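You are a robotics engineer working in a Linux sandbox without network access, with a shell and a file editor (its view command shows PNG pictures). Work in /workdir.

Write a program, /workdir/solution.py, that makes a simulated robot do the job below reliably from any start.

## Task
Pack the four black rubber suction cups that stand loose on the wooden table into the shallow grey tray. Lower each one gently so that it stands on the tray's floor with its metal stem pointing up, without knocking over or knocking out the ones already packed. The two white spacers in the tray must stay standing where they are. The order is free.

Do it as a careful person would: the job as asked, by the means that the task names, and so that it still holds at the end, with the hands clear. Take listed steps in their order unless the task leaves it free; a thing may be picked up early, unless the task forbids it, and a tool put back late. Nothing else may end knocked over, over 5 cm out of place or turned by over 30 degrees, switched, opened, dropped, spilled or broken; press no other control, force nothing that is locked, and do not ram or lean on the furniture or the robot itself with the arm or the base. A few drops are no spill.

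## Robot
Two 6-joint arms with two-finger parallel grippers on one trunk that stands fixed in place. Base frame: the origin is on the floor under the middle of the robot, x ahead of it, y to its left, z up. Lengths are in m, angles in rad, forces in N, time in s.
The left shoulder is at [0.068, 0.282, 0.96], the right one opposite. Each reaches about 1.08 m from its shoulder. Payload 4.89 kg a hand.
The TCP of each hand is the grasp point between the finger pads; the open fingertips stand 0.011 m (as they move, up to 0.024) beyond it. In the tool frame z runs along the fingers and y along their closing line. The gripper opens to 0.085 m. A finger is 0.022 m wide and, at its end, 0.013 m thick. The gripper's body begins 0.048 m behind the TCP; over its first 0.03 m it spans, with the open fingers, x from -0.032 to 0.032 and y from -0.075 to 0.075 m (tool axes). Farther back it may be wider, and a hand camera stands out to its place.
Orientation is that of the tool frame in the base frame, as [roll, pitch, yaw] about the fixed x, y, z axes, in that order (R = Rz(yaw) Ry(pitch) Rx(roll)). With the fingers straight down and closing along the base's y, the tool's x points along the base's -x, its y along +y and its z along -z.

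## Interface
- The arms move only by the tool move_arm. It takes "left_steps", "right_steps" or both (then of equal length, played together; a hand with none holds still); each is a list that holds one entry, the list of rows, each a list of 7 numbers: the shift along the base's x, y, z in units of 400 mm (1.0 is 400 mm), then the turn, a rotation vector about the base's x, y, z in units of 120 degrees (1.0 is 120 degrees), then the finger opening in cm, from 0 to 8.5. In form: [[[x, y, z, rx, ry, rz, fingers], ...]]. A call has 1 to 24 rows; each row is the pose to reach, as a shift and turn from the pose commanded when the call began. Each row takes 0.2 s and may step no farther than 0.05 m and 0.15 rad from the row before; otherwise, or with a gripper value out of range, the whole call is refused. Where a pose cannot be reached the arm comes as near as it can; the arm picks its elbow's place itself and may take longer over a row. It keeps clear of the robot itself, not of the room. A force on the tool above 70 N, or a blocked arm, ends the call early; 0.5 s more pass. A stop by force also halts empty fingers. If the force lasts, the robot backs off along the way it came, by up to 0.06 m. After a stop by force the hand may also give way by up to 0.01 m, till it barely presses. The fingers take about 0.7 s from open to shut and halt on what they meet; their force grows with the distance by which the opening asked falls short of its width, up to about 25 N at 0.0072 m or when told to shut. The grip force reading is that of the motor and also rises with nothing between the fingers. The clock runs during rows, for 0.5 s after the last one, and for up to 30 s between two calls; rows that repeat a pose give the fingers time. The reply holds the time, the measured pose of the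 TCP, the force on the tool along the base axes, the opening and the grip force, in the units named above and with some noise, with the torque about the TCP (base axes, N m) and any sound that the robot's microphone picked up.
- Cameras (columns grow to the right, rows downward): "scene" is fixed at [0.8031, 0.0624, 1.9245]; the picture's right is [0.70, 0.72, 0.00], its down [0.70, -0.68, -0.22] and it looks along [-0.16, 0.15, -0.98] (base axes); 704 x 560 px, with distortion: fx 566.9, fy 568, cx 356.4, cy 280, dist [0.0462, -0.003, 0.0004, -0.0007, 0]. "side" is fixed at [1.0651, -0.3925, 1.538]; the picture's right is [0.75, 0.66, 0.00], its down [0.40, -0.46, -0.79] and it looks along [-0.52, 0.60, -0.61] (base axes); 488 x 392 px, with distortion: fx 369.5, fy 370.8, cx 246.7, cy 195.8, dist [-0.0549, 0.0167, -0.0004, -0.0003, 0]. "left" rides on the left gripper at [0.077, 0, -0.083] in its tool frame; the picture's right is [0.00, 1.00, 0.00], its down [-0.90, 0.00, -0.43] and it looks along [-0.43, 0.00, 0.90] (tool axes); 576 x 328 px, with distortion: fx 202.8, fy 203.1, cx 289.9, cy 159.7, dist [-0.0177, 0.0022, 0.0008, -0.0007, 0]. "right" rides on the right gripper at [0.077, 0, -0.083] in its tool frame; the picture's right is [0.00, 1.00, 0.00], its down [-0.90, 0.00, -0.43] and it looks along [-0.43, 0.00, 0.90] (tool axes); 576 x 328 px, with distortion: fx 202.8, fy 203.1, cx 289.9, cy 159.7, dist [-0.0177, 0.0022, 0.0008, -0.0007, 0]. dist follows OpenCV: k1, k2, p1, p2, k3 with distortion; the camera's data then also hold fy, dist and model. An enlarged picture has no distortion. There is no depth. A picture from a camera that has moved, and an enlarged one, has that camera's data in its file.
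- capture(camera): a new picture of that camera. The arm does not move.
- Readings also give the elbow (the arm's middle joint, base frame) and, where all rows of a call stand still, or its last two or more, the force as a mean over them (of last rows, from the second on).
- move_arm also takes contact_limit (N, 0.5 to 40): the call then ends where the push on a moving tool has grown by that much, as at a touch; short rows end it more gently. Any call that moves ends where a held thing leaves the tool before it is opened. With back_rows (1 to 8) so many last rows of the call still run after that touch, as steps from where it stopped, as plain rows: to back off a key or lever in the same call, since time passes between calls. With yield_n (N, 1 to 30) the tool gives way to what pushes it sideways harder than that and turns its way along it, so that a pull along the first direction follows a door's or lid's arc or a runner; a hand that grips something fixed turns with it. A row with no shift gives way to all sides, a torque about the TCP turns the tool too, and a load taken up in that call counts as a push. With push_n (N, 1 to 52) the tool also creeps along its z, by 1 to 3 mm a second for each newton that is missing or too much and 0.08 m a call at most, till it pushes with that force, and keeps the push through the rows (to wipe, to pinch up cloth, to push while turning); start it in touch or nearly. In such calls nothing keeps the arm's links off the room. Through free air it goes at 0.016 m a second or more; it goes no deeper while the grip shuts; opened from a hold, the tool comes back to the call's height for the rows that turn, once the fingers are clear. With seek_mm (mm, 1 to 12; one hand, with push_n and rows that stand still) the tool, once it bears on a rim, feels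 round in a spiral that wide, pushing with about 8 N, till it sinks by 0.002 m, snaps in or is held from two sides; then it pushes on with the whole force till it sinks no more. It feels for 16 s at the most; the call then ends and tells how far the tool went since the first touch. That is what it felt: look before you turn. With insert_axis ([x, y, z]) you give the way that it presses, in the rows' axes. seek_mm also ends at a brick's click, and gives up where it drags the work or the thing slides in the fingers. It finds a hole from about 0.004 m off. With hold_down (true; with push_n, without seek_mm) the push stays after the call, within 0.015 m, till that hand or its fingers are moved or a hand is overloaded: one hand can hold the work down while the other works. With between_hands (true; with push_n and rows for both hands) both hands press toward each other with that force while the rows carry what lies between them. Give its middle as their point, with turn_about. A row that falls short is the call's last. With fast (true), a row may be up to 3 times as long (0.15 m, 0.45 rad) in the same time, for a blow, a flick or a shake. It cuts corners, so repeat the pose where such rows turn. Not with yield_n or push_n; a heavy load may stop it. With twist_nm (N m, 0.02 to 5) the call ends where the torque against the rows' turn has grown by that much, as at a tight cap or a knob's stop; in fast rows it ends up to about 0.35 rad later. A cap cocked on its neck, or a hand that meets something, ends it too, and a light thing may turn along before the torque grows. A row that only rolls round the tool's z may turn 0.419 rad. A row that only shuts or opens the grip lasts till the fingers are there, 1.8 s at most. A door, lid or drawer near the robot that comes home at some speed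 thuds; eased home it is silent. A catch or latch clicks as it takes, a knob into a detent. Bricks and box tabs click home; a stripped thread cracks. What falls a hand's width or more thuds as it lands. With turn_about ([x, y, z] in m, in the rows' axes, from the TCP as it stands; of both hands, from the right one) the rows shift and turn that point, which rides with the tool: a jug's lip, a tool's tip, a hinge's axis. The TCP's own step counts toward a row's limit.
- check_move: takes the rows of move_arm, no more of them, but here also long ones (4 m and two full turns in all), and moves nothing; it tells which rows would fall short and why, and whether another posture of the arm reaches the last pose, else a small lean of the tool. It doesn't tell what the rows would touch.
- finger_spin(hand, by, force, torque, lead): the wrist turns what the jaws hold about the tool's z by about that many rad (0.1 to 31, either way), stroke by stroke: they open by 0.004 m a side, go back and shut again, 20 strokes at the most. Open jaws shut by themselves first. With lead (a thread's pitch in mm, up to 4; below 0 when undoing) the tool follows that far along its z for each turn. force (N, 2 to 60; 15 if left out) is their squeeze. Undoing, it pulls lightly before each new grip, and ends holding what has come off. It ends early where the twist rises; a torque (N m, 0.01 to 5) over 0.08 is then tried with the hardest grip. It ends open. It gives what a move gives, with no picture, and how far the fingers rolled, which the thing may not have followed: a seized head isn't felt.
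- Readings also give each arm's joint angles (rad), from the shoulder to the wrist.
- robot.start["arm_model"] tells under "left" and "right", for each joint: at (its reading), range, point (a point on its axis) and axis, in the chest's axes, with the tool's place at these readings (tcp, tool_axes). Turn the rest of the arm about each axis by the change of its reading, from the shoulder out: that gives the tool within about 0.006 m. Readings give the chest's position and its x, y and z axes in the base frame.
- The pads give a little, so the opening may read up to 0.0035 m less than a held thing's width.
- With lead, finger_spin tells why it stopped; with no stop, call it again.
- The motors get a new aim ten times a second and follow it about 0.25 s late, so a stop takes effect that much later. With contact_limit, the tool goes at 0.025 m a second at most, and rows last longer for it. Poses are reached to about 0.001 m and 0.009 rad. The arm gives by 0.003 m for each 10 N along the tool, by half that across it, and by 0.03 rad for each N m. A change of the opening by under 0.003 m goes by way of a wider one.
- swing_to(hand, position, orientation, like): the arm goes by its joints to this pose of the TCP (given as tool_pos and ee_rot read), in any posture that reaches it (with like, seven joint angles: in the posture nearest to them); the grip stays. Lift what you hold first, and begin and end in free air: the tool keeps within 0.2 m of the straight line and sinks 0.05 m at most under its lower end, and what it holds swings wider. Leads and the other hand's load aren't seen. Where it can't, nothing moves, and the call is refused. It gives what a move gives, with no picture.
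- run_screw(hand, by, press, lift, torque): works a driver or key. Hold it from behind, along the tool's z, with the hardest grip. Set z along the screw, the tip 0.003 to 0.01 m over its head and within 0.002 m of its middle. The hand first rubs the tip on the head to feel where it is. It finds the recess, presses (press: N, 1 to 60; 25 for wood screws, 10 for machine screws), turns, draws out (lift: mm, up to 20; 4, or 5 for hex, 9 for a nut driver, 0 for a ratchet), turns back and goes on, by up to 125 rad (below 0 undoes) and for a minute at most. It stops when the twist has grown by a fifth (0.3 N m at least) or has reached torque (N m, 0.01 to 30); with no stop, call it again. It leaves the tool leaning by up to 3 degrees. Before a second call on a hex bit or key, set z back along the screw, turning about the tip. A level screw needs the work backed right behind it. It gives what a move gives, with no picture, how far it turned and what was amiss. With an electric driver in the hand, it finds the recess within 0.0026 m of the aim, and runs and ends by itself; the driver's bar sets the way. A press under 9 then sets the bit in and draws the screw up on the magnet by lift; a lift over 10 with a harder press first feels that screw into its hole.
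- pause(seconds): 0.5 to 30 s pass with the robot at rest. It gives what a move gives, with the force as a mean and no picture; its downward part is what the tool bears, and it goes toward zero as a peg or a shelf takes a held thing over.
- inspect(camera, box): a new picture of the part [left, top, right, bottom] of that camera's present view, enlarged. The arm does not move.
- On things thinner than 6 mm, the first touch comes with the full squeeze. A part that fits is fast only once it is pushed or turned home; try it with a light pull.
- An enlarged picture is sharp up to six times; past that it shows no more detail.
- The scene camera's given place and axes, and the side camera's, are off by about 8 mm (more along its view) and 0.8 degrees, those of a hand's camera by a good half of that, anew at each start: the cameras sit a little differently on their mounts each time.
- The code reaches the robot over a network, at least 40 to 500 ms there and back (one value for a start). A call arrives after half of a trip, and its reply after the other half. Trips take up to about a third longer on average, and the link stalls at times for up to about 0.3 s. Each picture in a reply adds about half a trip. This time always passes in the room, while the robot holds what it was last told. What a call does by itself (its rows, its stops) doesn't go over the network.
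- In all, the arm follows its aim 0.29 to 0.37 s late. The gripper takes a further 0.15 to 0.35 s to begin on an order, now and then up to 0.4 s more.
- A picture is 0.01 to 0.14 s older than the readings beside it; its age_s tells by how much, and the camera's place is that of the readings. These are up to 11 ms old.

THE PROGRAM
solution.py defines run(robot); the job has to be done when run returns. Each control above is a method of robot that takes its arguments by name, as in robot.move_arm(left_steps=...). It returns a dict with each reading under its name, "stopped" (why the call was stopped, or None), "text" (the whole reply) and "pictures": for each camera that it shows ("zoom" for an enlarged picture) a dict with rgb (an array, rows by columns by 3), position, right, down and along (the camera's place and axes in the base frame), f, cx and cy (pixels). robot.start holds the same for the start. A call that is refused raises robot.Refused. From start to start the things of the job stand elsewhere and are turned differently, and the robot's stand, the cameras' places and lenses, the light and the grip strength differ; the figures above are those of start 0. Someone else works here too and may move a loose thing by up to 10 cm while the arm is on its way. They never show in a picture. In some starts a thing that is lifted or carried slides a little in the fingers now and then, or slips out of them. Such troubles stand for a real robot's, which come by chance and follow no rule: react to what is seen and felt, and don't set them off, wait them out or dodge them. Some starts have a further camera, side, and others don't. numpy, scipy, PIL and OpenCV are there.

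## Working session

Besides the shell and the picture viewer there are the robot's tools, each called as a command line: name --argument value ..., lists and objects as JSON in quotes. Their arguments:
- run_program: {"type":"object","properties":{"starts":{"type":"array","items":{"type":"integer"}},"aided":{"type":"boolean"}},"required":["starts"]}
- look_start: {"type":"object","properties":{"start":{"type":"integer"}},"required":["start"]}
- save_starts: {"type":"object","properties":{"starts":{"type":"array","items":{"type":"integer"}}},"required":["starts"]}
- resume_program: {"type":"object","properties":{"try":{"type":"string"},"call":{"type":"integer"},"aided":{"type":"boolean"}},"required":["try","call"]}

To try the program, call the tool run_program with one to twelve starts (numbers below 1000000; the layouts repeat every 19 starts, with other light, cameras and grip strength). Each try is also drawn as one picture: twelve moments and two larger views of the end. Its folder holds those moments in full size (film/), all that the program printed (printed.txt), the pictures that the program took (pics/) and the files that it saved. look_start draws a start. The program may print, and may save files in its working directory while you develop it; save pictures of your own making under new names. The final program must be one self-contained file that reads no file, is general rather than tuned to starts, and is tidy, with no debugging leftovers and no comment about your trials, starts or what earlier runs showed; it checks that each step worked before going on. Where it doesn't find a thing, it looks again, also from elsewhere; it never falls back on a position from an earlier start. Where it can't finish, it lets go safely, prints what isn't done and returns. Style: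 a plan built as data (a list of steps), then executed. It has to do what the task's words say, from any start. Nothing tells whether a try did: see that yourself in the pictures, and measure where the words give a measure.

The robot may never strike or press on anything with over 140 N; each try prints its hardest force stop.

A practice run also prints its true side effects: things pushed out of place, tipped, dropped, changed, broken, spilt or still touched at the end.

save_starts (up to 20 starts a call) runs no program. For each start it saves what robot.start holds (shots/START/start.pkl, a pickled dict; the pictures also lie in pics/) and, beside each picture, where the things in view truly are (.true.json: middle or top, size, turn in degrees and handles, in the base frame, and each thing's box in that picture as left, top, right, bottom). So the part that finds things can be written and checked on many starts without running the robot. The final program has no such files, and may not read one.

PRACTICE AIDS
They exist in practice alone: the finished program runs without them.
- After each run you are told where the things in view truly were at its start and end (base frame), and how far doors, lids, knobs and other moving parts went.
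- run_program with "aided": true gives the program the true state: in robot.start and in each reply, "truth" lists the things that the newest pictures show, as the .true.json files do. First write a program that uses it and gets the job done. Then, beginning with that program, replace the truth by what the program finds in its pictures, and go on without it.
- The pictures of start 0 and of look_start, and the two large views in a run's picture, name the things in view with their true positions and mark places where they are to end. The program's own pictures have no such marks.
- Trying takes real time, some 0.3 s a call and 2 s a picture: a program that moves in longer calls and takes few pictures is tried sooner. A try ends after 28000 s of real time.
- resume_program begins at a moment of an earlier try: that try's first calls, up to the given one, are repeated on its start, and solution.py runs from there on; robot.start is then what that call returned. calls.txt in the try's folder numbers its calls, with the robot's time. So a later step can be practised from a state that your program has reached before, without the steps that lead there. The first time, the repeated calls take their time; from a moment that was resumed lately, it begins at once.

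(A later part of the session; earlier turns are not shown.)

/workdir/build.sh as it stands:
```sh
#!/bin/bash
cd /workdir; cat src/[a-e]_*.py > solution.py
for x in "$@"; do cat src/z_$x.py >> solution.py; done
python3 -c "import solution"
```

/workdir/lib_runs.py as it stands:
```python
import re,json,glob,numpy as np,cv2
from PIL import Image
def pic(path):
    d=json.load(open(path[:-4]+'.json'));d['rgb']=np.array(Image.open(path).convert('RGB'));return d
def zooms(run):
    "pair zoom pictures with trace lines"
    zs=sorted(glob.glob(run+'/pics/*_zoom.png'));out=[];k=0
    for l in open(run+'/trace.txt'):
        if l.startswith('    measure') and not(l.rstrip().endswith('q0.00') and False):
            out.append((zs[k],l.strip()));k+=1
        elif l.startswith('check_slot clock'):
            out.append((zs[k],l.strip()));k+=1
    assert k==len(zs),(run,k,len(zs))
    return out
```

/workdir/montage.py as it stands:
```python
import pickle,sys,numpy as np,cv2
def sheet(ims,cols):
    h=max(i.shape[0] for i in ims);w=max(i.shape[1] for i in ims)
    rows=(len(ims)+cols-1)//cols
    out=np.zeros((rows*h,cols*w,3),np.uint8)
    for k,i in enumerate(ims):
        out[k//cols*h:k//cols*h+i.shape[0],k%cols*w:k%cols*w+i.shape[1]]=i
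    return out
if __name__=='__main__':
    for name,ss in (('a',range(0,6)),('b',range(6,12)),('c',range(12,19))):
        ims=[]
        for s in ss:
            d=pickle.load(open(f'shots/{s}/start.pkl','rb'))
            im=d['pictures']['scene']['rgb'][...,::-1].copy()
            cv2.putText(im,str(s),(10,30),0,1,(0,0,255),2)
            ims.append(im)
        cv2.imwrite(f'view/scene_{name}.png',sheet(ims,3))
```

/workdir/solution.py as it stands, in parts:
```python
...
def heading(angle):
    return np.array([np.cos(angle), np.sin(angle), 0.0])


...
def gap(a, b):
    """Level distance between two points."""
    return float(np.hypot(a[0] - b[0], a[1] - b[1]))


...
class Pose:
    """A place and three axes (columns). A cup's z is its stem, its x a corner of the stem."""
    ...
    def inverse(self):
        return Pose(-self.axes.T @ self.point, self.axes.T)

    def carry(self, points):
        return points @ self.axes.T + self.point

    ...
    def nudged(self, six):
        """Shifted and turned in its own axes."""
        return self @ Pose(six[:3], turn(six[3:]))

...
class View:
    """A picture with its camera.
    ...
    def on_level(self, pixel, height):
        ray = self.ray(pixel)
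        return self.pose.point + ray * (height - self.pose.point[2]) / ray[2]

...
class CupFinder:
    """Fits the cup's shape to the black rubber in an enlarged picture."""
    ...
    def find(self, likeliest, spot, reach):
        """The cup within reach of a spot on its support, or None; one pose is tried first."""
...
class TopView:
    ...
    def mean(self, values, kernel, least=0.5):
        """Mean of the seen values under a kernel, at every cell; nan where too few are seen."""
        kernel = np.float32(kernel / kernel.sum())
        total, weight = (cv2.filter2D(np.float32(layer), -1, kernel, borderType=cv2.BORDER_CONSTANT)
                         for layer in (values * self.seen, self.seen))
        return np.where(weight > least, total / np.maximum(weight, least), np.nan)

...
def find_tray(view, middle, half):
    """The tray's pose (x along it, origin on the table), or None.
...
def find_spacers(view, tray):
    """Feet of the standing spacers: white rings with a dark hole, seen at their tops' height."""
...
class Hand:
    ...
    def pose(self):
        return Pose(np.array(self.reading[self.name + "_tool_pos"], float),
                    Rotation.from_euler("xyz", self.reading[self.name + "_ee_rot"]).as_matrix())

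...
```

View /workdir/view/tray_bad.png

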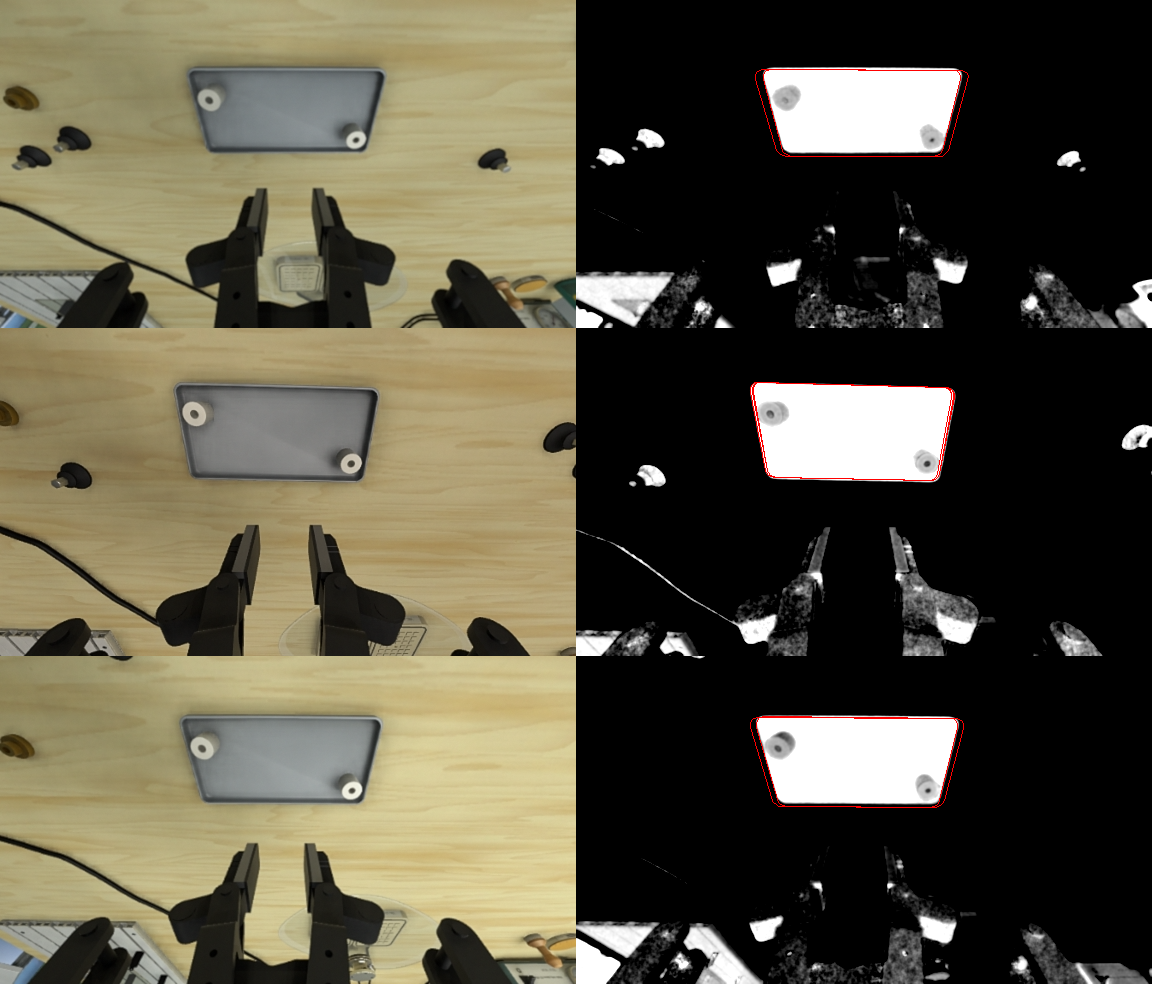

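```bash
cd /workdir; cat > t_tray3.py <<'EOF'
import sys,glob,json,numpy as np,cv2,pickle,os
from lib_runs import pic
import solution as S
from scipy.optimize import least_squares
tr={}
for l in range(19):
    for f in glob.glob(f'shots/{l}/pics/*.true.json'):
        for t in json.load(open(f))['things']:
            if t['name']=='seal tray': tr[l]=np.array(t['top'][:2]+[0.92])
def first_tray_view(run):
    hs=[p for p in sorted(glob.glob(run+'/pics/*_right.png')+glob.glob(run+'/pics/*_left.png'),key=lambda p:p.split('/')[-1]) if '/000_' not in p]
    k=next(i for i,p in enumerate(hs) if i>=3 and json.load(open(p[:-4]+'.json'))['position'][2]>1.135)
    sight=[]
    for p in hs[k-3:k]:
        z='%s/pics/%03d_zoom.png'%(run,int(p.split('/')[-1][:3])+1)
        v=S.View(pic(z));spot=v.on_level(v.size/2,0.928)-S.CUP_MIDDLE
        c=S.CupFinder(v).find(S.Pose(spot,np.eye(3)),spot,0.012)
        sight.append((v.given,v.pose.inverse().carry(c.point)))
    def misses(g):
        e,pl=g[:6],g[6:]
        return np.concatenate([np.ravel([a.nudged(e).carry(l)-pl for a,l in sight])/0.0004,[(pl[2]-0.92)/0.0003],e/S.MOUNT_SLACK])
    f=least_squares(misses,np.append(np.zeros(6),c.point),x_scale=0.001)
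    return hs[k],f.x[:6]
if not os.path.exists('trayviews.pkl'):
    out=[]
    for run in sorted(glob.glob('runs/01[6789]_*')+glob.glob('runs/02[12]_*')):
        try: out.append((*first_tray_view(run),tr[int(run.split('start')[1])%19]))
        except Exception as e: print(run,repr(e))
    pickle.dump(out,open('trayviews.pkl','wb'))
rng=np.random.default_rng(0);E=[];SP=[]
for p,e,true in pickle.load(open('trayviews.pkl','rb')):
    v=S.View(pic(p),e,S.FINGER_SLOPE)
    ts=[S.find_tray(v,true+rng.uniform(0,.03)*S.heading(rng.uniform(0,6.28)),0.2) for k in range(3)]
    P=1000*(np.array([t.point for t in ts])-true)[:,:2];E+=list(P)
    sp=S.find_spacers(v,ts[0]);m=1000*(np.mean(sp,axis=0)-true)[:2];SP.append(m)
    if np.abs(P).max()>3: print(p,np.round(P,1).tolist(),'spacers mid',m.round(1),'len',round(1000*S.gap(*sp),1))
print(len(E),'mean',np.mean(E,axis=0).round(2),'sd',np.std(E,axis=0).round(2),'max',np.abs(E).max(axis=0).round(1),'spacer sd',np.std(SP,axis=0).round(2),np.abs(SP).max(axis=0).round(1))
EOF
timeout 570 python3 t_tray3.py
```

```text
runs/016_start17 FileNotFoundError(2, 'No such file or directory')
runs/017_start51 FileNotFoundError(2, 'No such file or directory')
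runs/018_start35218 FileNotFoundError(2, 'No such file or directory')
runs/019_start76005 StopIteration()
runs/022_start796532/pics/030_left.png [[3.1, -1.1], [3.1, -0.9], [3.1, -1.0]] spacers mid [ 0.6 -1.1] len 177.5
147 mean [ 0.41 -0.4 ] sd [0.87 0.58] max [3.1 1.9] spacer sd [0.63 0.64] [2.4 1.9]
```

```bash
cd /workdir; ./build.sh; awk 'length>120' solution.py | wc -l; cp -r src src_v5; cp solution.py final_v5.py; diff final_v4.py final_v5.py
```

```text
0
442c442,445
<     """The tray's pose (x along it, origin on the table), or None."""
---
>     """The tray's pose (x along it, origin on the table), or None.
> 
>     A partly hidden tray may fit in several places; then the one at middle is taken.
>     """
445a449
>     favour = 0.08 * (np.linalg.norm((top.points - middle)[..., :2], axis=-1) < 0.012)
449c453
<                  - top.mean(laid_out, (distance > 0.002) & (distance < 0.02), 0.35))
---
>                  - top.mean(laid_out, (distance > 0.002) & (distance < 0.02), 0.35)) + favour
```

run_program --starts '[60021,145955,822465,450460,832798,216767,293724,317740,328058,670758,983790,428767]'

```text
start 60021: the program ran to its end; ended at 249 s after 109 calls; force stops 0; side effects: none; picture: runs/023_start60021/film.png
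truly, at the start (base frame, m): spare suction cup middle [0.603, 0.133, 0.934], turned 164.0 degrees; seal tray top [0.75, 0.155, 0.924], turned -90.0 degrees; spare suction cup middle [0.824, 0.529, 0.934], turned -90.0 degrees; spare suction cup middle [0.758, -0.104, 0.934], turned 179.0 degrees; spare suction cup middle [0.666, -0.121, 0.934], turned 28.0 degrees; white nylon spacer middle [0.775, 0.24, 0.936], turned -90.0 degrees; white nylon spacer middle [0.725, 0.07, 0.936], turned -90.0 degrees; brass thumb nut middle [0.73, -0.165, 0.928], turned -90.0 degrees; grey seal tray middle [0.75, 0.155, 0.927], turned -90.0 degrees
truly, at the end (base frame, m): spare suction cup middle [0.768, 0.173, 0.938], turned -170.0 degrees; seal tray top [0.75, 0.155, 0.924], turned -90.0 degrees; spare suction cup middle [0.732, 0.212, 0.938], turned -107.0 degrees; spare suction cup middle [0.769, 0.094, 0.938], turned -160.0 degrees; spare suction cup middle [0.732, 0.134, 0.938], turned 67.0 degrees; white nylon spacer middle [0.774, 0.24, 0.936], turned -90.0 degrees; white nylon spacer middle [0.725, 0.07, 0.936], turned -90.0 degrees
truly, parts that move: roller wheel turns from 0 (shut) to 360 (open) degrees: 0 at the start, 0 to 0 on the way, 0 at the end
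All four cups stand in the tray.

start 145955: the program ran to its end; ended at 268 s after 124 calls; force stops 0; side effects: none; picture: runs/023_start145955/film.png
truly, at the start (base frame, m): spare suction cup middle [0.779, 0.175, 0.934], turned -168.0 degrees; seal tray top [0.75, -0.243, 0.924], turned -90.0 degrees; spare suction cup middle [0.743, 0.112, 0.934], turned 104.0 degrees; spare suction cup middle [0.623, -0.6, 0.934], turned 20.0 degrees; spare suction cup middle [0.808, -0.511, 0.934], turned 136.0 degrees; white nylon spacer middle [0.775, -0.158, 0.936], turned -90.0 degrees; white nylon spacer middle [0.725, -0.328, 0.936], turned -90.0 degrees; grey seal tray middle [0.75, -0.243, 0.927], turned -90.0 degrees
truly, at the end (base frame, m): spare suction cup middle [0.732, -0.185, 0.938], turned 170.0 degrees; seal tray top [0.75, -0.243, 0.924], turned -90.0 degrees; spare suction cup middle [0.768, -0.223, 0.938], turned 45.0 degrees; spare suction cup middle [0.732, -0.262, 0.938], turned 44.0 degrees; spare suction cup middle [0.768, -0.3, 0.938], turned 159.0 degrees; white nylon spacer middle [0.775, -0.158, 0.936], turned -90.0 degrees; white nylon spacer middle [0.725, -0.328, 0.936], turned -90.0 degrees
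truly, parts that move: roller wheel turns from 0 (shut) to 360 (open) degrees: 0 at the start, 0 to 0 on the way, 0 at the end
reach_for_cup: the cup is not seen where it was
All four cups stand in the tray.

start 822465: the program ran to its end; ended at 236 s after 120 calls; force stops 0; side effects: none; picture: runs/023_start822465/film.png
truly, at the start (base frame, m): spare suction cup middle [0.683, 0.515, 0.934], turned -116.0 degrees; seal tray top [0.7, 0.112, 0.924], turned -90.0 degrees; spare suction cup middle [0.811, 0.343, 0.934], turned 6.0 degrees; spare suction cup middle [0.584, 0.031, 0.934], turned -159.0 degrees; spare suction cup middle [0.768, -0.158, 0.934], turned -92.0 degrees; white nylon spacer middle [0.725, 0.197, 0.936], turned -90.0 degrees; white nylon spacer middle [0.675, 0.027, 0.936], turned -90.0 degrees; roller wheel middle [0.83, 0.55, 0.936], turned to 0.0 degrees (shut 0.0, open 360.0); brass thumb nut middle [0.68, -0.208, 0.928], turned -90.0 degrees; seam roller middle [0.838, 0.638, 0.934], turned -90.0 degrees; grey seal tray middle [0.7, 0.112, 0.927], turned -90.0 degrees
truly, at the end (base frame, m): spare suction cup middle [0.683, 0.17, 0.938], turned -173.0 degrees; seal tray top [0.7, 0.112, 0.924], turned -90.0 degrees; spare suction cup middle [0.719, 0.132, 0.938], turned 5.0 degrees; spare suction cup middle [0.684, 0.092, 0.938], turned -178.0 degrees; spare suction cup middle [0.72, 0.053, 0.938], turned -53.0 degrees; white nylon spacer middle [0.725, 0.197, 0.936], turned -90.0 degrees; white nylon spacer middle [0.675, 0.027, 0.936], turned -90.0 degrees
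truly, parts that move: roller wheel turns from 0 (shut) to 360 (open) degrees: 0 at the start, 0 to 0 on the way, 0 at the end
All four cups stand in the tray.

start 450460: the program ran to its end; ended at 266 s after 123 calls; force stops 0; side effects: none; picture: runs/023_start450460/film.png
truly, at the start (base frame, m): spare suction cup middle [0.84, 0.204, 0.934], turned -44.0 degrees; seal tray top [0.75, -0.15, 0.924], turned -90.0 degrees; spare suction cup middle [0.587, 0.083, 0.934], turned -57.0 degrees; spare suction cup middle [0.735, -0.581, 0.934], turned -118.0 degrees; spare suction cup middle [0.748, -0.387, 0.934], turned -47.0 degrees; white nylon spacer middle [0.775, -0.065, 0.936], turned -90.0 degrees; white nylon spacer middle [0.725, -0.235, 0.936], turned -90.0 degrees; grey seal tray middle [0.75, -0.15, 0.927], turned -90.0 degrees; brass thumb nut middle [0.73, -0.47, 0.928], turned -90.0 degrees
truly, at the end (base frame, m): spare suction cup middle [0.769, -0.132, 0.938], turned -69.0 degrees; seal tray top [0.749, -0.15, 0.924], turned -90.0 degrees; spare suction cup middle [0.73, -0.092, 0.938], turned -65.0 degrees; spare suction cup middle [0.768, -0.208, 0.938], turned -73.0 degrees; spare suction cup middle [0.731, -0.17, 0.938], turned -10.0 degrees; white nylon spacer middle [0.774, -0.065, 0.936], turned -90.0 degrees; white nylon spacer middle [0.724, -0.235, 0.936], turned -90.0 degrees; brass thumb nut middle [0.73, -0.47, 0.928], turned -90.0 degrees
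truly, parts that move: roller wheel turns from 0 (shut) to 360 (open) degrees: 0 at the start, 0 to 0 on the way, 0 at the end
All four cups stand in the tray.

start 832798: the program ran to its end; ended at 225 s after 127 calls; force stops 0; side effects: none; picture: runs/023_start832798/film.png
truly, at the start (base frame, m): spare suction cup middle [0.765, 0.397, 0.934], turned 70.0 degrees; seal tray top [0.75, 0.088, 0.924], turned -90.0 degrees; spare suction cup middle [0.592, 0.301, 0.934], turned 138.0 degrees; spare suction cup middle [0.849, -0.063, 0.934], turned 70.0 degrees; spare suction cup middle [0.85, 0.006, 0.934], turned 113.0 degrees; white nylon spacer middle [0.775, 0.173, 0.936], turned -90.0 degrees; white nylon spacer middle [0.725, 0.003, 0.936], turned -90.0 degrees; brass thumb nut middle [0.73, -0.232, 0.928], turned -90.0 degrees; grey seal tray middle [0.75, 0.088, 0.927], turned -90.0 degrees
truly, at the end (base frame, m): spare suction cup middle [0.768, 0.109, 0.938], turned 67.0 degrees; seal tray top [0.75, 0.088, 0.924], turned -90.0 degrees; spare suction cup middle [0.732, 0.147, 0.938], turned 127.0 degrees; spare suction cup middle [0.732, 0.069, 0.938], turned 63.0 degrees; spare suction cup middle [0.768, 0.031, 0.938], turned 153.0 degrees; white nylon spacer middle [0.775, 0.173, 0.936], turned -90.0 degrees; white nylon spacer middle [0.725, 0.003, 0.936], turned -90.0 degrees
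truly, parts that move: roller wheel turns from 0 (shut) to 360 (open) degrees: 0 at the start, 0 to 0 on the way, 0 at the end
reach_for_cup: the cup is not seen where it was
All four cups stand in the tray.

start 216767: the program ran to its end; ended at 224 s after 107 calls; force stops 0; side effects: none; picture: runs/023_start216767/film.png
truly, at the start (base frame, m): spare suction cup middle [0.675, 0.057, 0.934], turned -38.0 degrees; seal tray top [0.7, -0.095, 0.924], turned -90.0 degrees; spare suction cup middle [0.66, 0.188, 0.934], turned 94.0 degrees; spare suction cup middle [0.67, -0.283, 0.934], turned -60.0 degrees; spare suction cup middle [0.54, -0.26, 0.934], turned 68.0 degrees; white nylon spacer middle [0.725, -0.01, 0.936], turned -90.0 degrees; white nylon spacer middle [0.675, -0.18, 0.936], turned -90.0 degrees; brass thumb nut middle [0.68, -0.415, 0.928], turned -90.0 degrees; grey seal tray middle [0.7, -0.095, 0.927], turned -90.0 degrees
truly, at the end (base frame, m): spare suction cup middle [0.718, -0.076, 0.938], turned -61.0 degrees; seal tray top [0.7, -0.095, 0.924], turned -90.0 degrees; spare suction cup middle [0.682, -0.037, 0.938], turned 60.0 degrees; spare suction cup middle [0.719, -0.154, 0.938], turned -67.0 degrees; spare suction cup middle [0.682, -0.116, 0.938], turned 56.0 degrees; white nylon spacer middle [0.725, -0.01, 0.936], turned -90.0 degrees; white nylon spacer middle [0.675, -0.18, 0.936], turned -90.0 degrees; brass thumb nut middle [0.68, -0.415, 0.928], turned -90.0 degrees
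truly, parts that move: roller wheel turns from 0 (shut) to 360 (open) degrees: 0 at the start, 0 to 0 on the way, 0 at the end
All four cups stand in the tray.

start 293724: the program ran to its end; ended at 197 s after 109 calls; force stops 0; side effects: none; picture: runs/023_start293724/film.png
truly, at the start (base frame, m): spare suction cup middle [0.86, 0.269, 0.934], turned 115.0 degrees; seal tray top [0.75, 0.174, 0.924], turned -90.0 degrees; spare suction cup middle [0.671, 0.4, 0.934], turned -166.0 degrees; spare suction cup middle [0.844, -0.043, 0.934], turned -116.0 degrees; spare suction cup middle [0.871, 0.127, 0.934], turned -108.0 degrees; white nylon spacer middle [0.775, 0.259, 0.936], turned -90.0 degrees; white nylon spacer middle [0.725, 0.089, 0.936], turned -90.0 degrees; brass thumb nut middle [0.73, -0.146, 0.928], turned -90.0 degrees; grey seal tray middle [0.75, 0.174, 0.927], turned -90.0 degrees
truly, at the end (base frame, m): spare suction cup middle [0.768, 0.193, 0.938], turned 132.0 degrees; seal tray top [0.751, 0.174, 0.924], turned -90.0 degrees; spare suction cup middle [0.734, 0.231, 0.938], turned -167.0 degrees; spare suction cup middle [0.77, 0.114, 0.938], turned -100.0 degrees; spare suction cup middle [0.733, 0.153, 0.938], turned -112.0 degrees; white nylon spacer middle [0.776, 0.259, 0.936], turned -90.0 degrees; white nylon spacer middle [0.726, 0.089, 0.936], turned -90.0 degrees
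truly, parts that move: roller wheel turns from 0 (shut) to 360 (open) degrees: 0 at the start, 0 to 0 on the way, 0 at the end
All four cups stand in the tray.

start 317740: the program ran to its end; ended at 251 s after 127 calls; force stops 0; side effects: none; picture: runs/023_start317740/film.png
truly, at the start (base frame, m): spare suction cup middle [0.86, 0.269, 0.934], turned 115.0 degrees; seal tray top [0.75, 0.174, 0.924], turned -90.0 degrees; spare suction cup middle [0.671, 0.4, 0.934], turned -166.0 degrees; spare suction cup middle [0.844, -0.043, 0.934], turned -116.0 degrees; spare suction cup middle [0.871, 0.127, 0.934], turned -108.0 degrees; white nylon spacer middle [0.775, 0.259, 0.936], turned -90.0 degrees; white nylon spacer middle [0.725, 0.089, 0.936], turned -90.0 degrees; roller wheel middle [0.88, 0.55, 0.936], turned to 0.0 degrees (shut 0.0, open 360.0); grey seal tray middle [0.75, 0.174, 0.927], turned -90.0 degrees
truly, at the end (base frame, m): spare suction cup middle [0.769, 0.193, 0.938], turned 134.0 degrees; seal tray top [0.75, 0.174, 0.924], turned -90.0 degrees; spare suction cup middle [0.734, 0.234, 0.938], turned -165.0 degrees; spare suction cup middle [0.769, 0.115, 0.938], turned -98.0 degrees; spare suction cup middle [0.734, 0.154, 0.938], turned -113.0 degrees; white nylon spacer middle [0.775, 0.259, 0.936], turned -90.0 degrees; white nylon spacer middle [0.725, 0.089, 0.936], turned -90.0 degrees
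truly, parts that move: roller wheel turns from 0 (shut) to 360 (open) degrees: 0 at the start, 0 to 0 on the way, 0 at the end
reach_for_cup: the cup is not seen where it was
All four cups stand in the tray.

start 328058: the program ran to its end; ended at 205 s after 111 calls; force stops 0; side effects: none; picture: runs/023_start328058/film.png
truly, at the start (base frame, m): spare suction cup middle [0.742, 0.342, 0.934], turned 21.0 degrees; seal tray top [0.678, 0.05, 0.924], turned -90.0 degrees; spare suction cup middle [0.823, 0.373, 0.934], turned 29.0 degrees; spare suction cup middle [0.683, -0.141, 0.934], turned -3.0 degrees; spare suction cup middle [0.571, -0.243, 0.934], turned 79.0 degrees; white nylon spacer middle [0.703, 0.135, 0.936], turned -90.0 degrees; white nylon spacer middle [0.653, -0.035, 0.936], turned -90.0 degrees; brass thumb nut middle [0.658, -0.27, 0.928], turned -90.0 degrees; grey seal tray middle [0.678, 0.05, 0.927], turned -90.0 degrees
truly, at the end (base frame, m): spare suction cup middle [0.66, 0.109, 0.938], turned 19.0 degrees; seal tray top [0.678, 0.05, 0.924], turned -90.0 degrees; spare suction cup middle [0.696, 0.069, 0.938], turned 1.0 degrees; spare suction cup middle [0.697, -0.008, 0.938], turned 14.0 degrees; spare suction cup middle [0.661, 0.03, 0.938], turned 117.0 degrees; white nylon spacer middle [0.703, 0.135, 0.936], turned -90.0 degrees; white nylon spacer middle [0.653, -0.035, 0.936], turned -90.0 degrees; brass thumb nut middle [0.658, -0.27, 0.928], turned -90.0 degrees
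truly, parts that move: roller wheel turns from 0 (shut) to 360 (open) degrees: 0 at the start, 0 to 0 on the way, 0 at the end
All four cups stand in the tray.

start 670758: the program ran to its end; ended at 302 s after 140 calls; force stops 0; side effects: none; picture: runs/023_start670758/film.png
truly, at the start (base frame, m): spare suction cup middle [0.704, 0.198, 0.934], turned 123.0 degrees; seal tray top [0.8, -0.135, 0.924], turned -90.0 degrees; spare suction cup middle [0.874, 0.178, 0.934], turned -139.0 degrees; spare suction cup middle [0.866, -0.503, 0.934], turned -175.0 degrees; spare suction cup middle [0.837, -0.427, 0.934], turned 145.0 degrees; white nylon spacer middle [0.825, -0.05, 0.936], turned -90.0 degrees; white nylon spacer middle [0.775, -0.22, 0.936], turned -90.0 degrees; brass thumb nut middle [0.78, -0.455, 0.928], turned -90.0 degrees; grey seal tray middle [0.8, -0.135, 0.927], turned -90.0 degrees
truly, at the end (base frame, m): spare suction cup middle [0.783, -0.079, 0.938], turned 116.0 degrees; seal tray top [0.8, -0.135, 0.924], turned -90.0 degrees; spare suction cup middle [0.818, -0.119, 0.938], turned 174.0 degrees; spare suction cup middle [0.82, -0.197, 0.938], turned -133.0 degrees; spare suction cup middle [0.783, -0.158, 0.938], turned 171.0 degrees; white nylon spacer middle [0.825, -0.05, 0.936], turned -90.0 degrees; white nylon spacer middle [0.775, -0.22, 0.936], turned -90.0 degrees
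truly, parts that move: roller wheel turns from 0 (shut) to 360 (open) degrees: 0 at the start, 0 to 0 on the way, 0 at the end
carry_cup: stopped in row 10 (right hand): the held thing left the tool; the commanded pose is now the measured one
All four cups stand in the tray.

start 983790: the program ran to its end; ended at 261 s after 118 calls; force stops 0; side effects: none; picture: runs/023_start983790/film.png
truly, at the start (base frame, m): spare suction cup middle [0.84, 0.204, 0.934], turned -44.0 degrees; seal tray top [0.75, -0.15, 0.924], turned -90.0 degrees; spare suction cup middle [0.587, 0.083, 0.934], turned -57.0 degrees; spare suction cup middle [0.735, -0.581, 0.934], turned -118.0 degrees; spare suction cup middle [0.748, -0.387, 0.934], turned -47.0 degrees; white nylon spacer middle [0.775, -0.065, 0.936], turned -90.0 degrees; white nylon spacer middle [0.725, -0.235, 0.936], turned -90.0 degrees; brass thumb nut middle [0.73, -0.47, 0.928], turned -90.0 degrees; grey seal tray middle [0.75, -0.15, 0.927], turned -90.0 degrees
truly, at the end (base frame, m): spare suction cup middle [0.769, -0.131, 0.938], turned -68.0 degrees; seal tray top [0.75, -0.15, 0.924], turned -90.0 degrees; spare suction cup middle [0.732, -0.092, 0.938], turned -63.0 degrees; spare suction cup middle [0.768, -0.209, 0.938], turned -73.0 degrees; spare suction cup middle [0.732, -0.17, 0.938], turned -11.0 degrees; white nylon spacer middle [0.775, -0.065, 0.936], turned -90.0 degrees; white nylon spacer middle [0.725, -0.235, 0.936], turned -90.0 degrees; brass thumb nut middle [0.73, -0.47, 0.928], turned -90.0 degrees
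truly, parts that move: roller wheel turns from 0 (shut) to 360 (open) degrees: 0 at the start, 0 to 0 on the way, 0 at the end
All four cups stand in the tray.

start 428767: the program ran to its end; ended at 204 s after 116 calls; force stops 0; side effects: none; picture: runs/023_start428767/film.png
truly, at the start (base frame, m): spare suction cup middle [0.598, 0.07, 0.934], turned 42.0 degrees; seal tray top [0.75, 0.063, 0.924], turned -90.0 degrees; spare suction cup middle [0.893, 0.446, 0.934], turned -111.0 degrees; spare suction cup middle [0.57, -0.277, 0.934], turned -83.0 degrees; spare suction cup middle [0.613, -0.134, 0.934], turned -94.0 degrees; white nylon spacer middle [0.775, 0.148, 0.936], turned -90.0 degrees; white nylon spacer middle [0.725, -0.022, 0.936], turned -90.0 degrees; brass thumb nut middle [0.73, -0.257, 0.928], turned -90.0 degrees; grey seal tray middle [0.75, 0.063, 0.927], turned -90.0 degrees; roller wheel middle [0.88, 0.55, 0.936], turned to 0.0 degrees (shut 0.0, open 360.0)
truly, at the end (base frame, m): spare suction cup middle [0.77, 0.077, 0.938], turned 64.0 degrees; seal tray top [0.75, 0.063, 0.924], turned -90.0 degrees; spare suction cup middle [0.734, 0.117, 0.938], turned -99.0 degrees; spare suction cup middle [0.771, 0.0, 0.938], turned -45.0 degrees; spare suction cup middle [0.734, 0.038, 0.938], turned -59.0 degrees; white nylon spacer middle [0.775, 0.148, 0.936], turned -90.0 degrees; white nylon spacer middle [0.725, -0.022, 0.936], turned -90.0 degrees
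truly, parts that move: roller wheel turns from 0 (shut) to 360 (open) degrees: 0 at the start, 0 to 0 on the way, 0 at the end
All four cups stand in the tray.
```

```bash
cd /workdir; cat > t_end.py <<'EOF'
import sys,glob,json,numpy as np,cv2
from lib_runs import pic
from montage import sheet
import solution as S
ims=[]
for run in sorted(sum((glob.glob('runs/%s_*'%a) for a in sys.argv[1:]),[])):
    hs=sorted(glob.glob(run+'/pics/*_right.png')+glob.glob(run+'/pics/*_left.png'),key=lambda p:p.split('/')[-1])
    im=cv2.imread(hs[-1])[30:190,150:430];im=cv2.resize(im,None,fx=1.5,fy=1.5,interpolation=cv2.INTER_CUBIC)
    cv2.putText(im,run.split('start')[1],(5,18),0,0.6,(0,0,255),2);ims.append(im)
cv2.imwrite('view/ends.png',sheet(ims,3))
EOF
python3 t_end.py 023
```

```text
(no output)
```

View /workdir/view/ends.png

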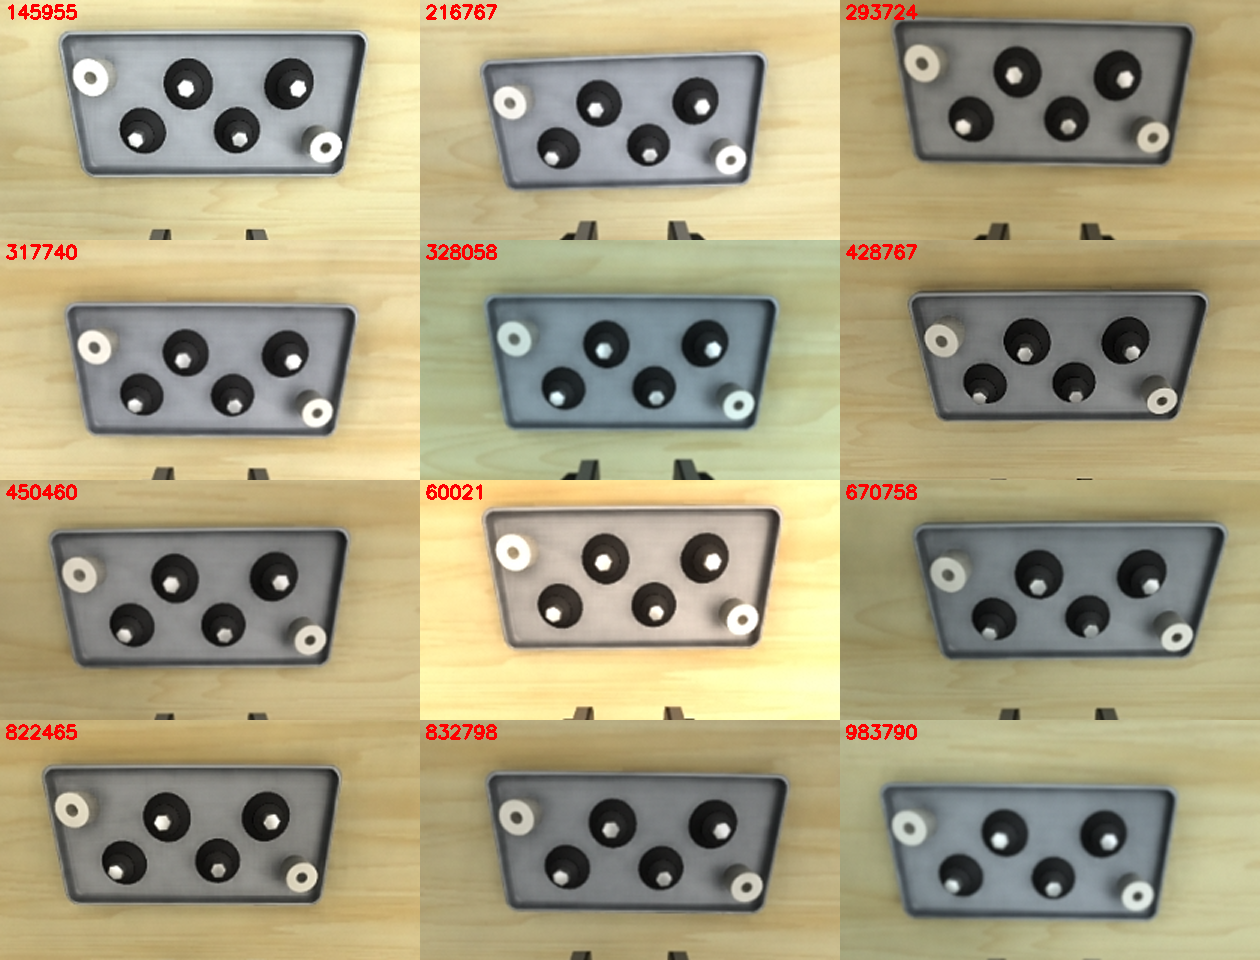

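save_starts --starts '[2001,2002,2003,2004,2005,2006,2007,2008,2009,2010,2011,2012,2013,2014,2015,2016,2017,2018,2019,2020]'

```text
shots/2001: start.pkl, pics/000_scene.true.json, pics/000_right.true.json, pics/000_left.true.json, pics/000_side.true.json
shots/2002: start.pkl, pics/000_scene.true.json, pics/000_right.true.json, pics/000_left.true.json, pics/000_side.true.json
shots/2003: start.pkl, pics/000_scene.true.json, pics/000_right.true.json, pics/000_left.true.json, pics/000_side.true.json
shots/2004: start.pkl, pics/000_scene.true.json, pics/000_right.true.json, pics/000_left.true.json, pics/000_side.true.json
shots/2005: start.pkl, pics/000_scene.true.json, pics/000_right.true.json, pics/000_left.true.json, pics/000_side.true.json
shots/2006: start.pkl, pics/000_scene.true.json, pics/000_right.true.json, pics/000_left.true.json, pics/000_side.true.json
shots/2007: start.pkl, pics/000_scene.true.json, pics/000_right.true.json, pics/000_left.true.json, pics/000_side.true.json
shots/2008: start.pkl, pics/000_scene.true.json, pics/000_right.true.json, pics/000_left.true.json, pics/000_side.true.json
shots/2009: start.pkl, pics/000_scene.true.json, pics/000_right.true.json, pics/000_left.true.json, pics/000_side.true.json
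shots/2010: start.pkl, pics/000_scene.true.json, pics/000_right.true.json, pics/000_left.true.json, pics/000_side.true.json
shots/2011: start.pkl, pics/000_scene.true.json, pics/000_right.true.json, pics/000_left.true.json, pics/000_side.true.json
shots/2012: start.pkl, pics/000_scene.true.json, pics/000_right.true.json, pics/000_left.true.json, pics/000_side.true.json
shots/2013: start.pkl, pics/000_scene.true.json, pics/000_right.true.json, pics/000_left.true.json, pics/000_side.true.json
shots/2014: start.pkl, pics/000_scene.true.json, pics/000_right.true.json, pics/000_left.true.json, pics/000_side.true.json
shots/2015: start.pkl, pics/000_scene.true.json, pics/000_right.true.json, pics/000_left.true.json, pics/000_side.true.json
shots/2016: start.pkl, pics/000_scene.true.json, pics/000_right.true.json, pics/000_left.true.json, pics/000_side.true.json
shots/2017: start.pkl, pics/000_scene.true.json, pics/000_right.true.json, pics/000_left.true.json, pics/000_side.true.json
shots/2018: start.pkl, pics/000_scene.true.json, pics/000_right.true.json, pics/000_left.true.json, pics/000_side.true.json
shots/2019: start.pkl, pics/000_scene.true.json, pics/000_right.true.json, pics/000_left.true.json, pics/000_side.true.json
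shots/2020: start.pkl, pics/000_scene.true.json, pics/000_right.true.json, pics/000_left.true.json, pics/000_side.true.json
```

save_starts --starts '[2021,2022,2023,2024,2025,2026,2027,2028,2029,2030,2031,2032,2033,2034,2035,2036,2037,2038,2039,2040]'

```text
shots/2021: start.pkl, pics/000_scene.true.json, pics/000_right.true.json, pics/000_left.true.json, pics/000_side.true.json
shots/2022: start.pkl, pics/000_scene.true.json, pics/000_right.true.json, pics/000_left.true.json, pics/000_side.true.json
shots/2023: start.pkl, pics/000_scene.true.json, pics/000_right.true.json, pics/000_left.true.json, pics/000_side.true.json
shots/2024: start.pkl, pics/000_scene.true.json, pics/000_right.true.json, pics/000_left.true.json, pics/000_side.true.json
shots/2025: start.pkl, pics/000_scene.true.json, pics/000_right.true.json, pics/000_left.true.json, pics/000_side.true.json
shots/2026: start.pkl, pics/000_scene.true.json, pics/000_right.true.json, pics/000_left.true.json, pics/000_side.true.json
shots/2027: start.pkl, pics/000_scene.true.json, pics/000_right.true.json, pics/000_left.true.json, pics/000_side.true.json
shots/2028: start.pkl, pics/000_scene.true.json, pics/000_right.true.json, pics/000_left.true.json, pics/000_side.true.json
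shots/2029: start.pkl, pics/000_scene.true.json, pics/000_right.true.json, pics/000_left.true.json, pics/000_side.true.json
shots/2030: start.pkl, pics/000_scene.true.json, pics/000_right.true.json, pics/000_left.true.json, pics/000_side.true.json
shots/2031: start.pkl, pics/000_scene.true.json, pics/000_right.true.json, pics/000_left.true.json, pics/000_side.true.json
shots/2032: start.pkl, pics/000_scene.true.json, pics/000_right.true.json, pics/000_left.true.json, pics/000_side.true.json
shots/2033: start.pkl, pics/000_scene.true.json, pics/000_right.true.json, pics/000_left.true.json, pics/000_side.true.json
shots/2034: start.pkl, pics/000_scene.true.json, pics/000_right.true.json, pics/000_left.true.json, pics/000_side.true.json
shots/2035: start.pkl, pics/000_scene.true.json, pics/000_right.true.json, pics/000_left.true.json, pics/000_side.true.json
shots/2036: start.pkl, pics/000_scene.true.json, pics/000_right.true.json, pics/000_left.true.json, pics/000_side.true.json
shots/2037: start.pkl, pics/000_scene.true.json, pics/000_right.true.json, pics/000_left.true.json, pics/000_side.true.json
shots/2038: start.pkl, pics/000_scene.true.json, pics/000_right.true.json, pics/000_left.true.json, pics/000_side.true.json
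shots/2039: start.pkl, pics/000_scene.true.json, pics/000_right.true.json, pics/000_left.true.json, pics/000_side.true.json
shots/2040: start.pkl, pics/000_scene.true.json, pics/000_right.true.json, pics/000_left.true.json, pics/000_side.true.json
```

save_starts --starts '[2041,2042,2043,2044,2045,2046,2047,2048,2049,2050,2051,2052,2053,2054,2055,2056,2057,2058,2059,2060]'

```text
shots/2041: start.pkl, pics/000_scene.true.json, pics/000_right.true.json, pics/000_left.true.json, pics/000_side.true.json
shots/2042: start.pkl, pics/000_scene.true.json, pics/000_right.true.json, pics/000_left.true.json, pics/000_side.true.json
shots/2043: start.pkl, pics/000_scene.true.json, pics/000_right.true.json, pics/000_left.true.json, pics/000_side.true.json
shots/2044: start.pkl, pics/000_scene.true.json, pics/000_right.true.json, pics/000_left.true.json, pics/000_side.true.json
shots/2045: start.pkl, pics/000_scene.true.json, pics/000_right.true.json, pics/000_left.true.json, pics/000_side.true.json
shots/2046: start.pkl, pics/000_scene.true.json, pics/000_right.true.json, pics/000_left.true.json, pics/000_side.true.json
shots/2047: start.pkl, pics/000_scene.true.json, pics/000_right.true.json, pics/000_left.true.json, pics/000_side.true.json
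shots/2048: start.pkl, pics/000_scene.true.json, pics/000_right.true.json, pics/000_left.true.json, pics/000_side.true.json
shots/2049: start.pkl, pics/000_scene.true.json, pics/000_right.true.json, pics/000_left.true.json, pics/000_side.true.json
shots/2050: start.pkl, pics/000_scene.true.json, pics/000_right.true.json, pics/000_left.true.json, pics/000_side.true.json
shots/2051: start.pkl, pics/000_scene.true.json, pics/000_right.true.json, pics/000_left.true.json, pics/000_side.true.json
shots/2052: start.pkl, pics/000_scene.true.json, pics/000_right.true.json, pics/000_left.true.json, pics/000_side.true.json
shots/2053: start.pkl, pics/000_scene.true.json, pics/000_right.true.json, pics/000_left.true.json, pics/000_side.true.json
shots/2054: start.pkl, pics/000_scene.true.json, pics/000_right.true.json, pics/000_left.true.json, pics/000_side.true.json
shots/2055: start.pkl, pics/000_scene.true.json, pics/000_right.true.json, pics/000_left.true.json, pics/000_side.true.json
shots/2056: start.pkl, pics/000_scene.true.json, pics/000_right.true.json, pics/000_left.true.json, pics/000_side.true.json
shots/2057: start.pkl, pics/000_scene.true.json, pics/000_right.true.json, pics/000_left.true.json, pics/000_side.true.json
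shots/2058: start.pkl, pics/000_scene.true.json, pics/000_right.true.json, pics/000_left.true.json, pics/000_side.true.json
shots/2059: start.pkl, pics/000_scene.true.json, pics/000_right.true.json, pics/000_left.true.json, pics/000_side.true.json
shots/2060: start.pkl, pics/000_scene.true.json, pics/000_right.true.json, pics/000_left.true.json, pics/000_side.true.json
```

save_starts --starts '[2061,2062,2063,2064,2065,2066,2067,2068,2069,2070,2071,2072,2073,2074,2075,2076,2077,2078,2079,2080]'

```text
shots/2061: start.pkl, pics/000_scene.true.json, pics/000_right.true.json, pics/000_left.true.json, pics/000_side.true.json
shots/2062: start.pkl, pics/000_scene.true.json, pics/000_right.true.json, pics/000_left.true.json, pics/000_side.true.json
shots/2063: start.pkl, pics/000_scene.true.json, pics/000_right.true.json, pics/000_left.true.json, pics/000_side.true.json
shots/2064: start.pkl, pics/000_scene.true.json, pics/000_right.true.json, pics/000_left.true.json, pics/000_side.true.json
shots/2065: start.pkl, pics/000_scene.true.json, pics/000_right.true.json, pics/000_left.true.json, pics/000_side.true.json
shots/2066: start.pkl, pics/000_scene.true.json, pics/000_right.true.json, pics/000_left.true.json, pics/000_side.true.json
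shots/2067: start.pkl, pics/000_scene.true.json, pics/000_right.true.json, pics/000_left.true.json, pics/000_side.true.json
shots/2068: start.pkl, pics/000_scene.true.json, pics/000_right.true.json, pics/000_left.true.json, pics/000_side.true.json
shots/2069: start.pkl, pics/000_scene.true.json, pics/000_right.true.json, pics/000_left.true.json, pics/000_side.true.json
shots/2070: start.pkl, pics/000_scene.true.json, pics/000_right.true.json, pics/000_left.true.json, pics/000_side.true.json
shots/2071: start.pkl, pics/000_scene.true.json, pics/000_right.true.json, pics/000_left.true.json, pics/000_side.true.json
shots/2072: start.pkl, pics/000_scene.true.json, pics/000_right.true.json, pics/000_left.true.json, pics/000_side.true.json
shots/2073: start.pkl, pics/000_scene.true.json, pics/000_right.true.json, pics/000_left.true.json, pics/000_side.true.json
shots/2074: start.pkl, pics/000_scene.true.json, pics/000_right.true.json, pics/000_left.true.json, pics/000_side.true.json
shots/2075: start.pkl, pics/000_scene.true.json, pics/000_right.true.json, pics/000_left.true.json, pics/000_side.true.json
shots/2076: start.pkl, pics/000_scene.true.json, pics/000_right.true.json, pics/000_left.true.json, pics/000_side.true.json
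shots/2077: start.pkl, pics/000_scene.true.json, pics/000_right.true.json, pics/000_left.true.json, pics/000_side.true.json
shots/2078: start.pkl, pics/000_scene.true.json, pics/000_right.true.json, pics/000_left.true.json, pics/000_side.true.json
shots/2079: start.pkl, pics/000_scene.true.json, pics/000_right.true.json, pics/000_left.true.json, pics/000_side.true.json
shots/2080: start.pkl, pics/000_scene.true.json, pics/000_right.true.json, pics/000_left.true.json, pics/000_side.true.json
```

save_starts --starts '[2081,2082,2083,2084,2085,2086,2087,2088,2089,2090,2091,2092,2093,2094,2095,2096,2097,2098,2099,2100]'

```text
shots/2081: start.pkl, pics/000_scene.true.json, pics/000_right.true.json, pics/000_left.true.json, pics/000_side.true.json
shots/2082: start.pkl, pics/000_scene.true.json, pics/000_right.true.json, pics/000_left.true.json, pics/000_side.true.json
shots/2083: start.pkl, pics/000_scene.true.json, pics/000_right.true.json, pics/000_left.true.json, pics/000_side.true.json
shots/2084: start.pkl, pics/000_scene.true.json, pics/000_right.true.json, pics/000_left.true.json, pics/000_side.true.json
shots/2085: start.pkl, pics/000_scene.true.json, pics/000_right.true.json, pics/000_left.true.json, pics/000_side.true.json
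shots/2086: start.pkl, pics/000_scene.true.json, pics/000_right.true.json, pics/000_left.true.json, pics/000_side.true.json
shots/2087: start.pkl, pics/000_scene.true.json, pics/000_right.true.json, pics/000_left.true.json, pics/000_side.true.json
shots/2088: start.pkl, pics/000_scene.true.json, pics/000_right.true.json, pics/000_left.true.json, pics/000_side.true.json
shots/2089: start.pkl, pics/000_scene.true.json, pics/000_right.true.json, pics/000_left.true.json, pics/000_side.true.json
shots/2090: start.pkl, pics/000_scene.true.json, pics/000_right.true.json, pics/000_left.true.json, pics/000_side.true.json
shots/2091: start.pkl, pics/000_scene.true.json, pics/000_right.true.json, pics/000_left.true.json, pics/000_side.true.json
shots/2092: start.pkl, pics/000_scene.true.json, pics/000_right.true.json, pics/000_left.true.json, pics/000_side.true.json
shots/2093: start.pkl, pics/000_scene.true.json, pics/000_right.true.json, pics/000_left.true.json, pics/000_side.true.json
shots/2094: start.pkl, pics/000_scene.true.json, pics/000_right.true.json, pics/000_left.true.json, pics/000_side.true.json
shots/2095: start.pkl, pics/000_scene.true.json, pics/000_right.true.json, pics/000_left.true.json, pics/000_side.true.json
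shots/2096: start.pkl, pics/000_scene.true.json, pics/000_right.true.json, pics/000_left.true.json, pics/000_side.true.json
shots/2097: start.pkl, pics/000_scene.true.json, pics/000_right.true.json, pics/000_left.true.json, pics/000_side.true.json
shots/2098: start.pkl, pics/000_scene.true.json, pics/000_right.true.json, pics/000_left.true.json, pics/000_side.true.json
shots/2099: start.pkl, pics/000_scene.true.json, pics/000_right.true.json, pics/000_left.true.json, pics/000_side.true.json
shots/2100: start.pkl, pics/000_scene.true.json, pics/000_right.true.json, pics/000_left.true.json, pics/000_side.true.json
```

save_starts --starts '[2101,2102,2103,2104,2105,2106,2107,2108,2109,2110,2111,2112,2113,2114,2115,2116,2117,2118,2119,2120]'

```text
shots/2101: start.pkl, pics/000_scene.true.json, pics/000_right.true.json, pics/000_left.true.json, pics/000_side.true.json
shots/2102: start.pkl, pics/000_scene.true.json, pics/000_right.true.json, pics/000_left.true.json, pics/000_side.true.json
shots/2103: start.pkl, pics/000_scene.true.json, pics/000_right.true.json, pics/000_left.true.json, pics/000_side.true.json
shots/2104: start.pkl, pics/000_scene.true.json, pics/000_right.true.json, pics/000_left.true.json, pics/000_side.true.json
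shots/2105: start.pkl, pics/000_scene.true.json, pics/000_right.true.json, pics/000_left.true.json, pics/000_side.true.json
shots/2106: start.pkl, pics/000_scene.true.json, pics/000_right.true.json, pics/000_left.true.json, pics/000_side.true.json
shots/2107: start.pkl, pics/000_scene.true.json, pics/000_right.true.json, pics/000_left.true.json, pics/000_side.true.json
shots/2108: start.pkl, pics/000_scene.true.json, pics/000_right.true.json, pics/000_left.true.json, pics/000_side.true.json
shots/2109: start.pkl, pics/000_scene.true.json, pics/000_right.true.json, pics/000_left.true.json, pics/000_side.true.json
shots/2110: start.pkl, pics/000_scene.true.json, pics/000_right.true.json, pics/000_left.true.json, pics/000_side.true.json
shots/2111: start.pkl, pics/000_scene.true.json, pics/000_right.true.json, pics/000_left.true.json, pics/000_side.true.json
shots/2112: start.pkl, pics/000_scene.true.json, pics/000_right.true.json, pics/000_left.true.json, pics/000_side.true.json
shots/2113: start.pkl, pics/000_scene.true.json, pics/000_right.true.json, pics/000_left.true.json, pics/000_side.true.json
shots/2114: start.pkl, pics/000_scene.true.json, pics/000_right.true.json, pics/000_left.true.json, pics/000_side.true.json
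shots/2115: start.pkl, pics/000_scene.true.json, pics/000_right.true.json, pics/000_left.true.json, pics/000_side.true.json
shots/2116: start.pkl, pics/000_scene.true.json, pics/000_right.true.json, pics/000_left.true.json, pics/000_side.true.json
shots/2117: start.pkl, pics/000_scene.true.json, pics/000_right.true.json, pics/000_left.true.json, pics/000_side.true.json
shots/2118: start.pkl, pics/000_scene.true.json, pics/000_right.true.json, pics/000_left.true.json, pics/000_side.true.json
shots/2119: start.pkl, pics/000_scene.true.json, pics/000_right.true.json, pics/000_left.true.json, pics/000_side.true.json
shots/2120: start.pkl, pics/000_scene.true.json, pics/000_right.true.json, pics/000_left.true.json, pics/000_side.true.json
```

save_starts --starts '[2121,2122,2123,2124,2125,2126,2127,2128,2129,2130,2131,2132,2133,2134,2135,2136,2137,2138,2139,2140]'

```text
shots/2121: start.pkl, pics/000_scene.true.json, pics/000_right.true.json, pics/000_left.true.json, pics/000_side.true.json
shots/2122: start.pkl, pics/000_scene.true.json, pics/000_right.true.json, pics/000_left.true.json, pics/000_side.true.json
shots/2123: start.pkl, pics/000_scene.true.json, pics/000_right.true.json, pics/000_left.true.json, pics/000_side.true.json
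shots/2124: start.pkl, pics/000_scene.true.json, pics/000_right.true.json, pics/000_left.true.json, pics/000_side.true.json
shots/2125: start.pkl, pics/000_scene.true.json, pics/000_right.true.json, pics/000_left.true.json, pics/000_side.true.json
shots/2126: start.pkl, pics/000_scene.true.json, pics/000_right.true.json, pics/000_left.true.json, pics/000_side.true.json
shots/2127: start.pkl, pics/000_scene.true.json, pics/000_right.true.json, pics/000_left.true.json, pics/000_side.true.json
shots/2128: start.pkl, pics/000_scene.true.json, pics/000_right.true.json, pics/000_left.true.json, pics/000_side.true.json
shots/2129: start.pkl, pics/000_scene.true.json, pics/000_right.true.json, pics/000_left.true.json, pics/000_side.true.json
shots/2130: start.pkl, pics/000_scene.true.json, pics/000_right.true.json, pics/000_left.true.json, pics/000_side.true.json
shots/2131: start.pkl, pics/000_scene.true.json, pics/000_right.true.json, pics/000_left.true.json, pics/000_side.true.json
shots/2132: start.pkl, pics/000_scene.true.json, pics/000_right.true.json, pics/000_left.true.json, pics/000_side.true.json
shots/2133: start.pkl, pics/000_scene.true.json, pics/000_right.true.json, pics/000_left.true.json, pics/000_side.true.json
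shots/2134: start.pkl, pics/000_scene.true.json, pics/000_right.true.json, pics/000_left.true.json, pics/000_side.true.json
shots/2135: start.pkl, pics/000_scene.true.json, pics/000_right.true.json, pics/000_left.true.json, pics/000_side.true.json
shots/2136: start.pkl, pics/000_scene.true.json, pics/000_right.true.json, pics/000_left.true.json, pics/000_side.true.json
shots/2137: start.pkl, pics/000_scene.true.json, pics/000_right.true.json, pics/000_left.true.json, pics/000_side.true.json
shots/2138: start.pkl, pics/000_scene.true.json, pics/000_right.true.json, pics/000_left.true.json, pics/000_side.true.json
shots/2139: start.pkl, pics/000_scene.true.json, pics/000_right.true.json, pics/000_left.true.json, pics/000_side.true.json
shots/2140: start.pkl, pics/000_scene.true.json, pics/000_right.true.json, pics/000_left.true.json, pics/000_side.true.json
```

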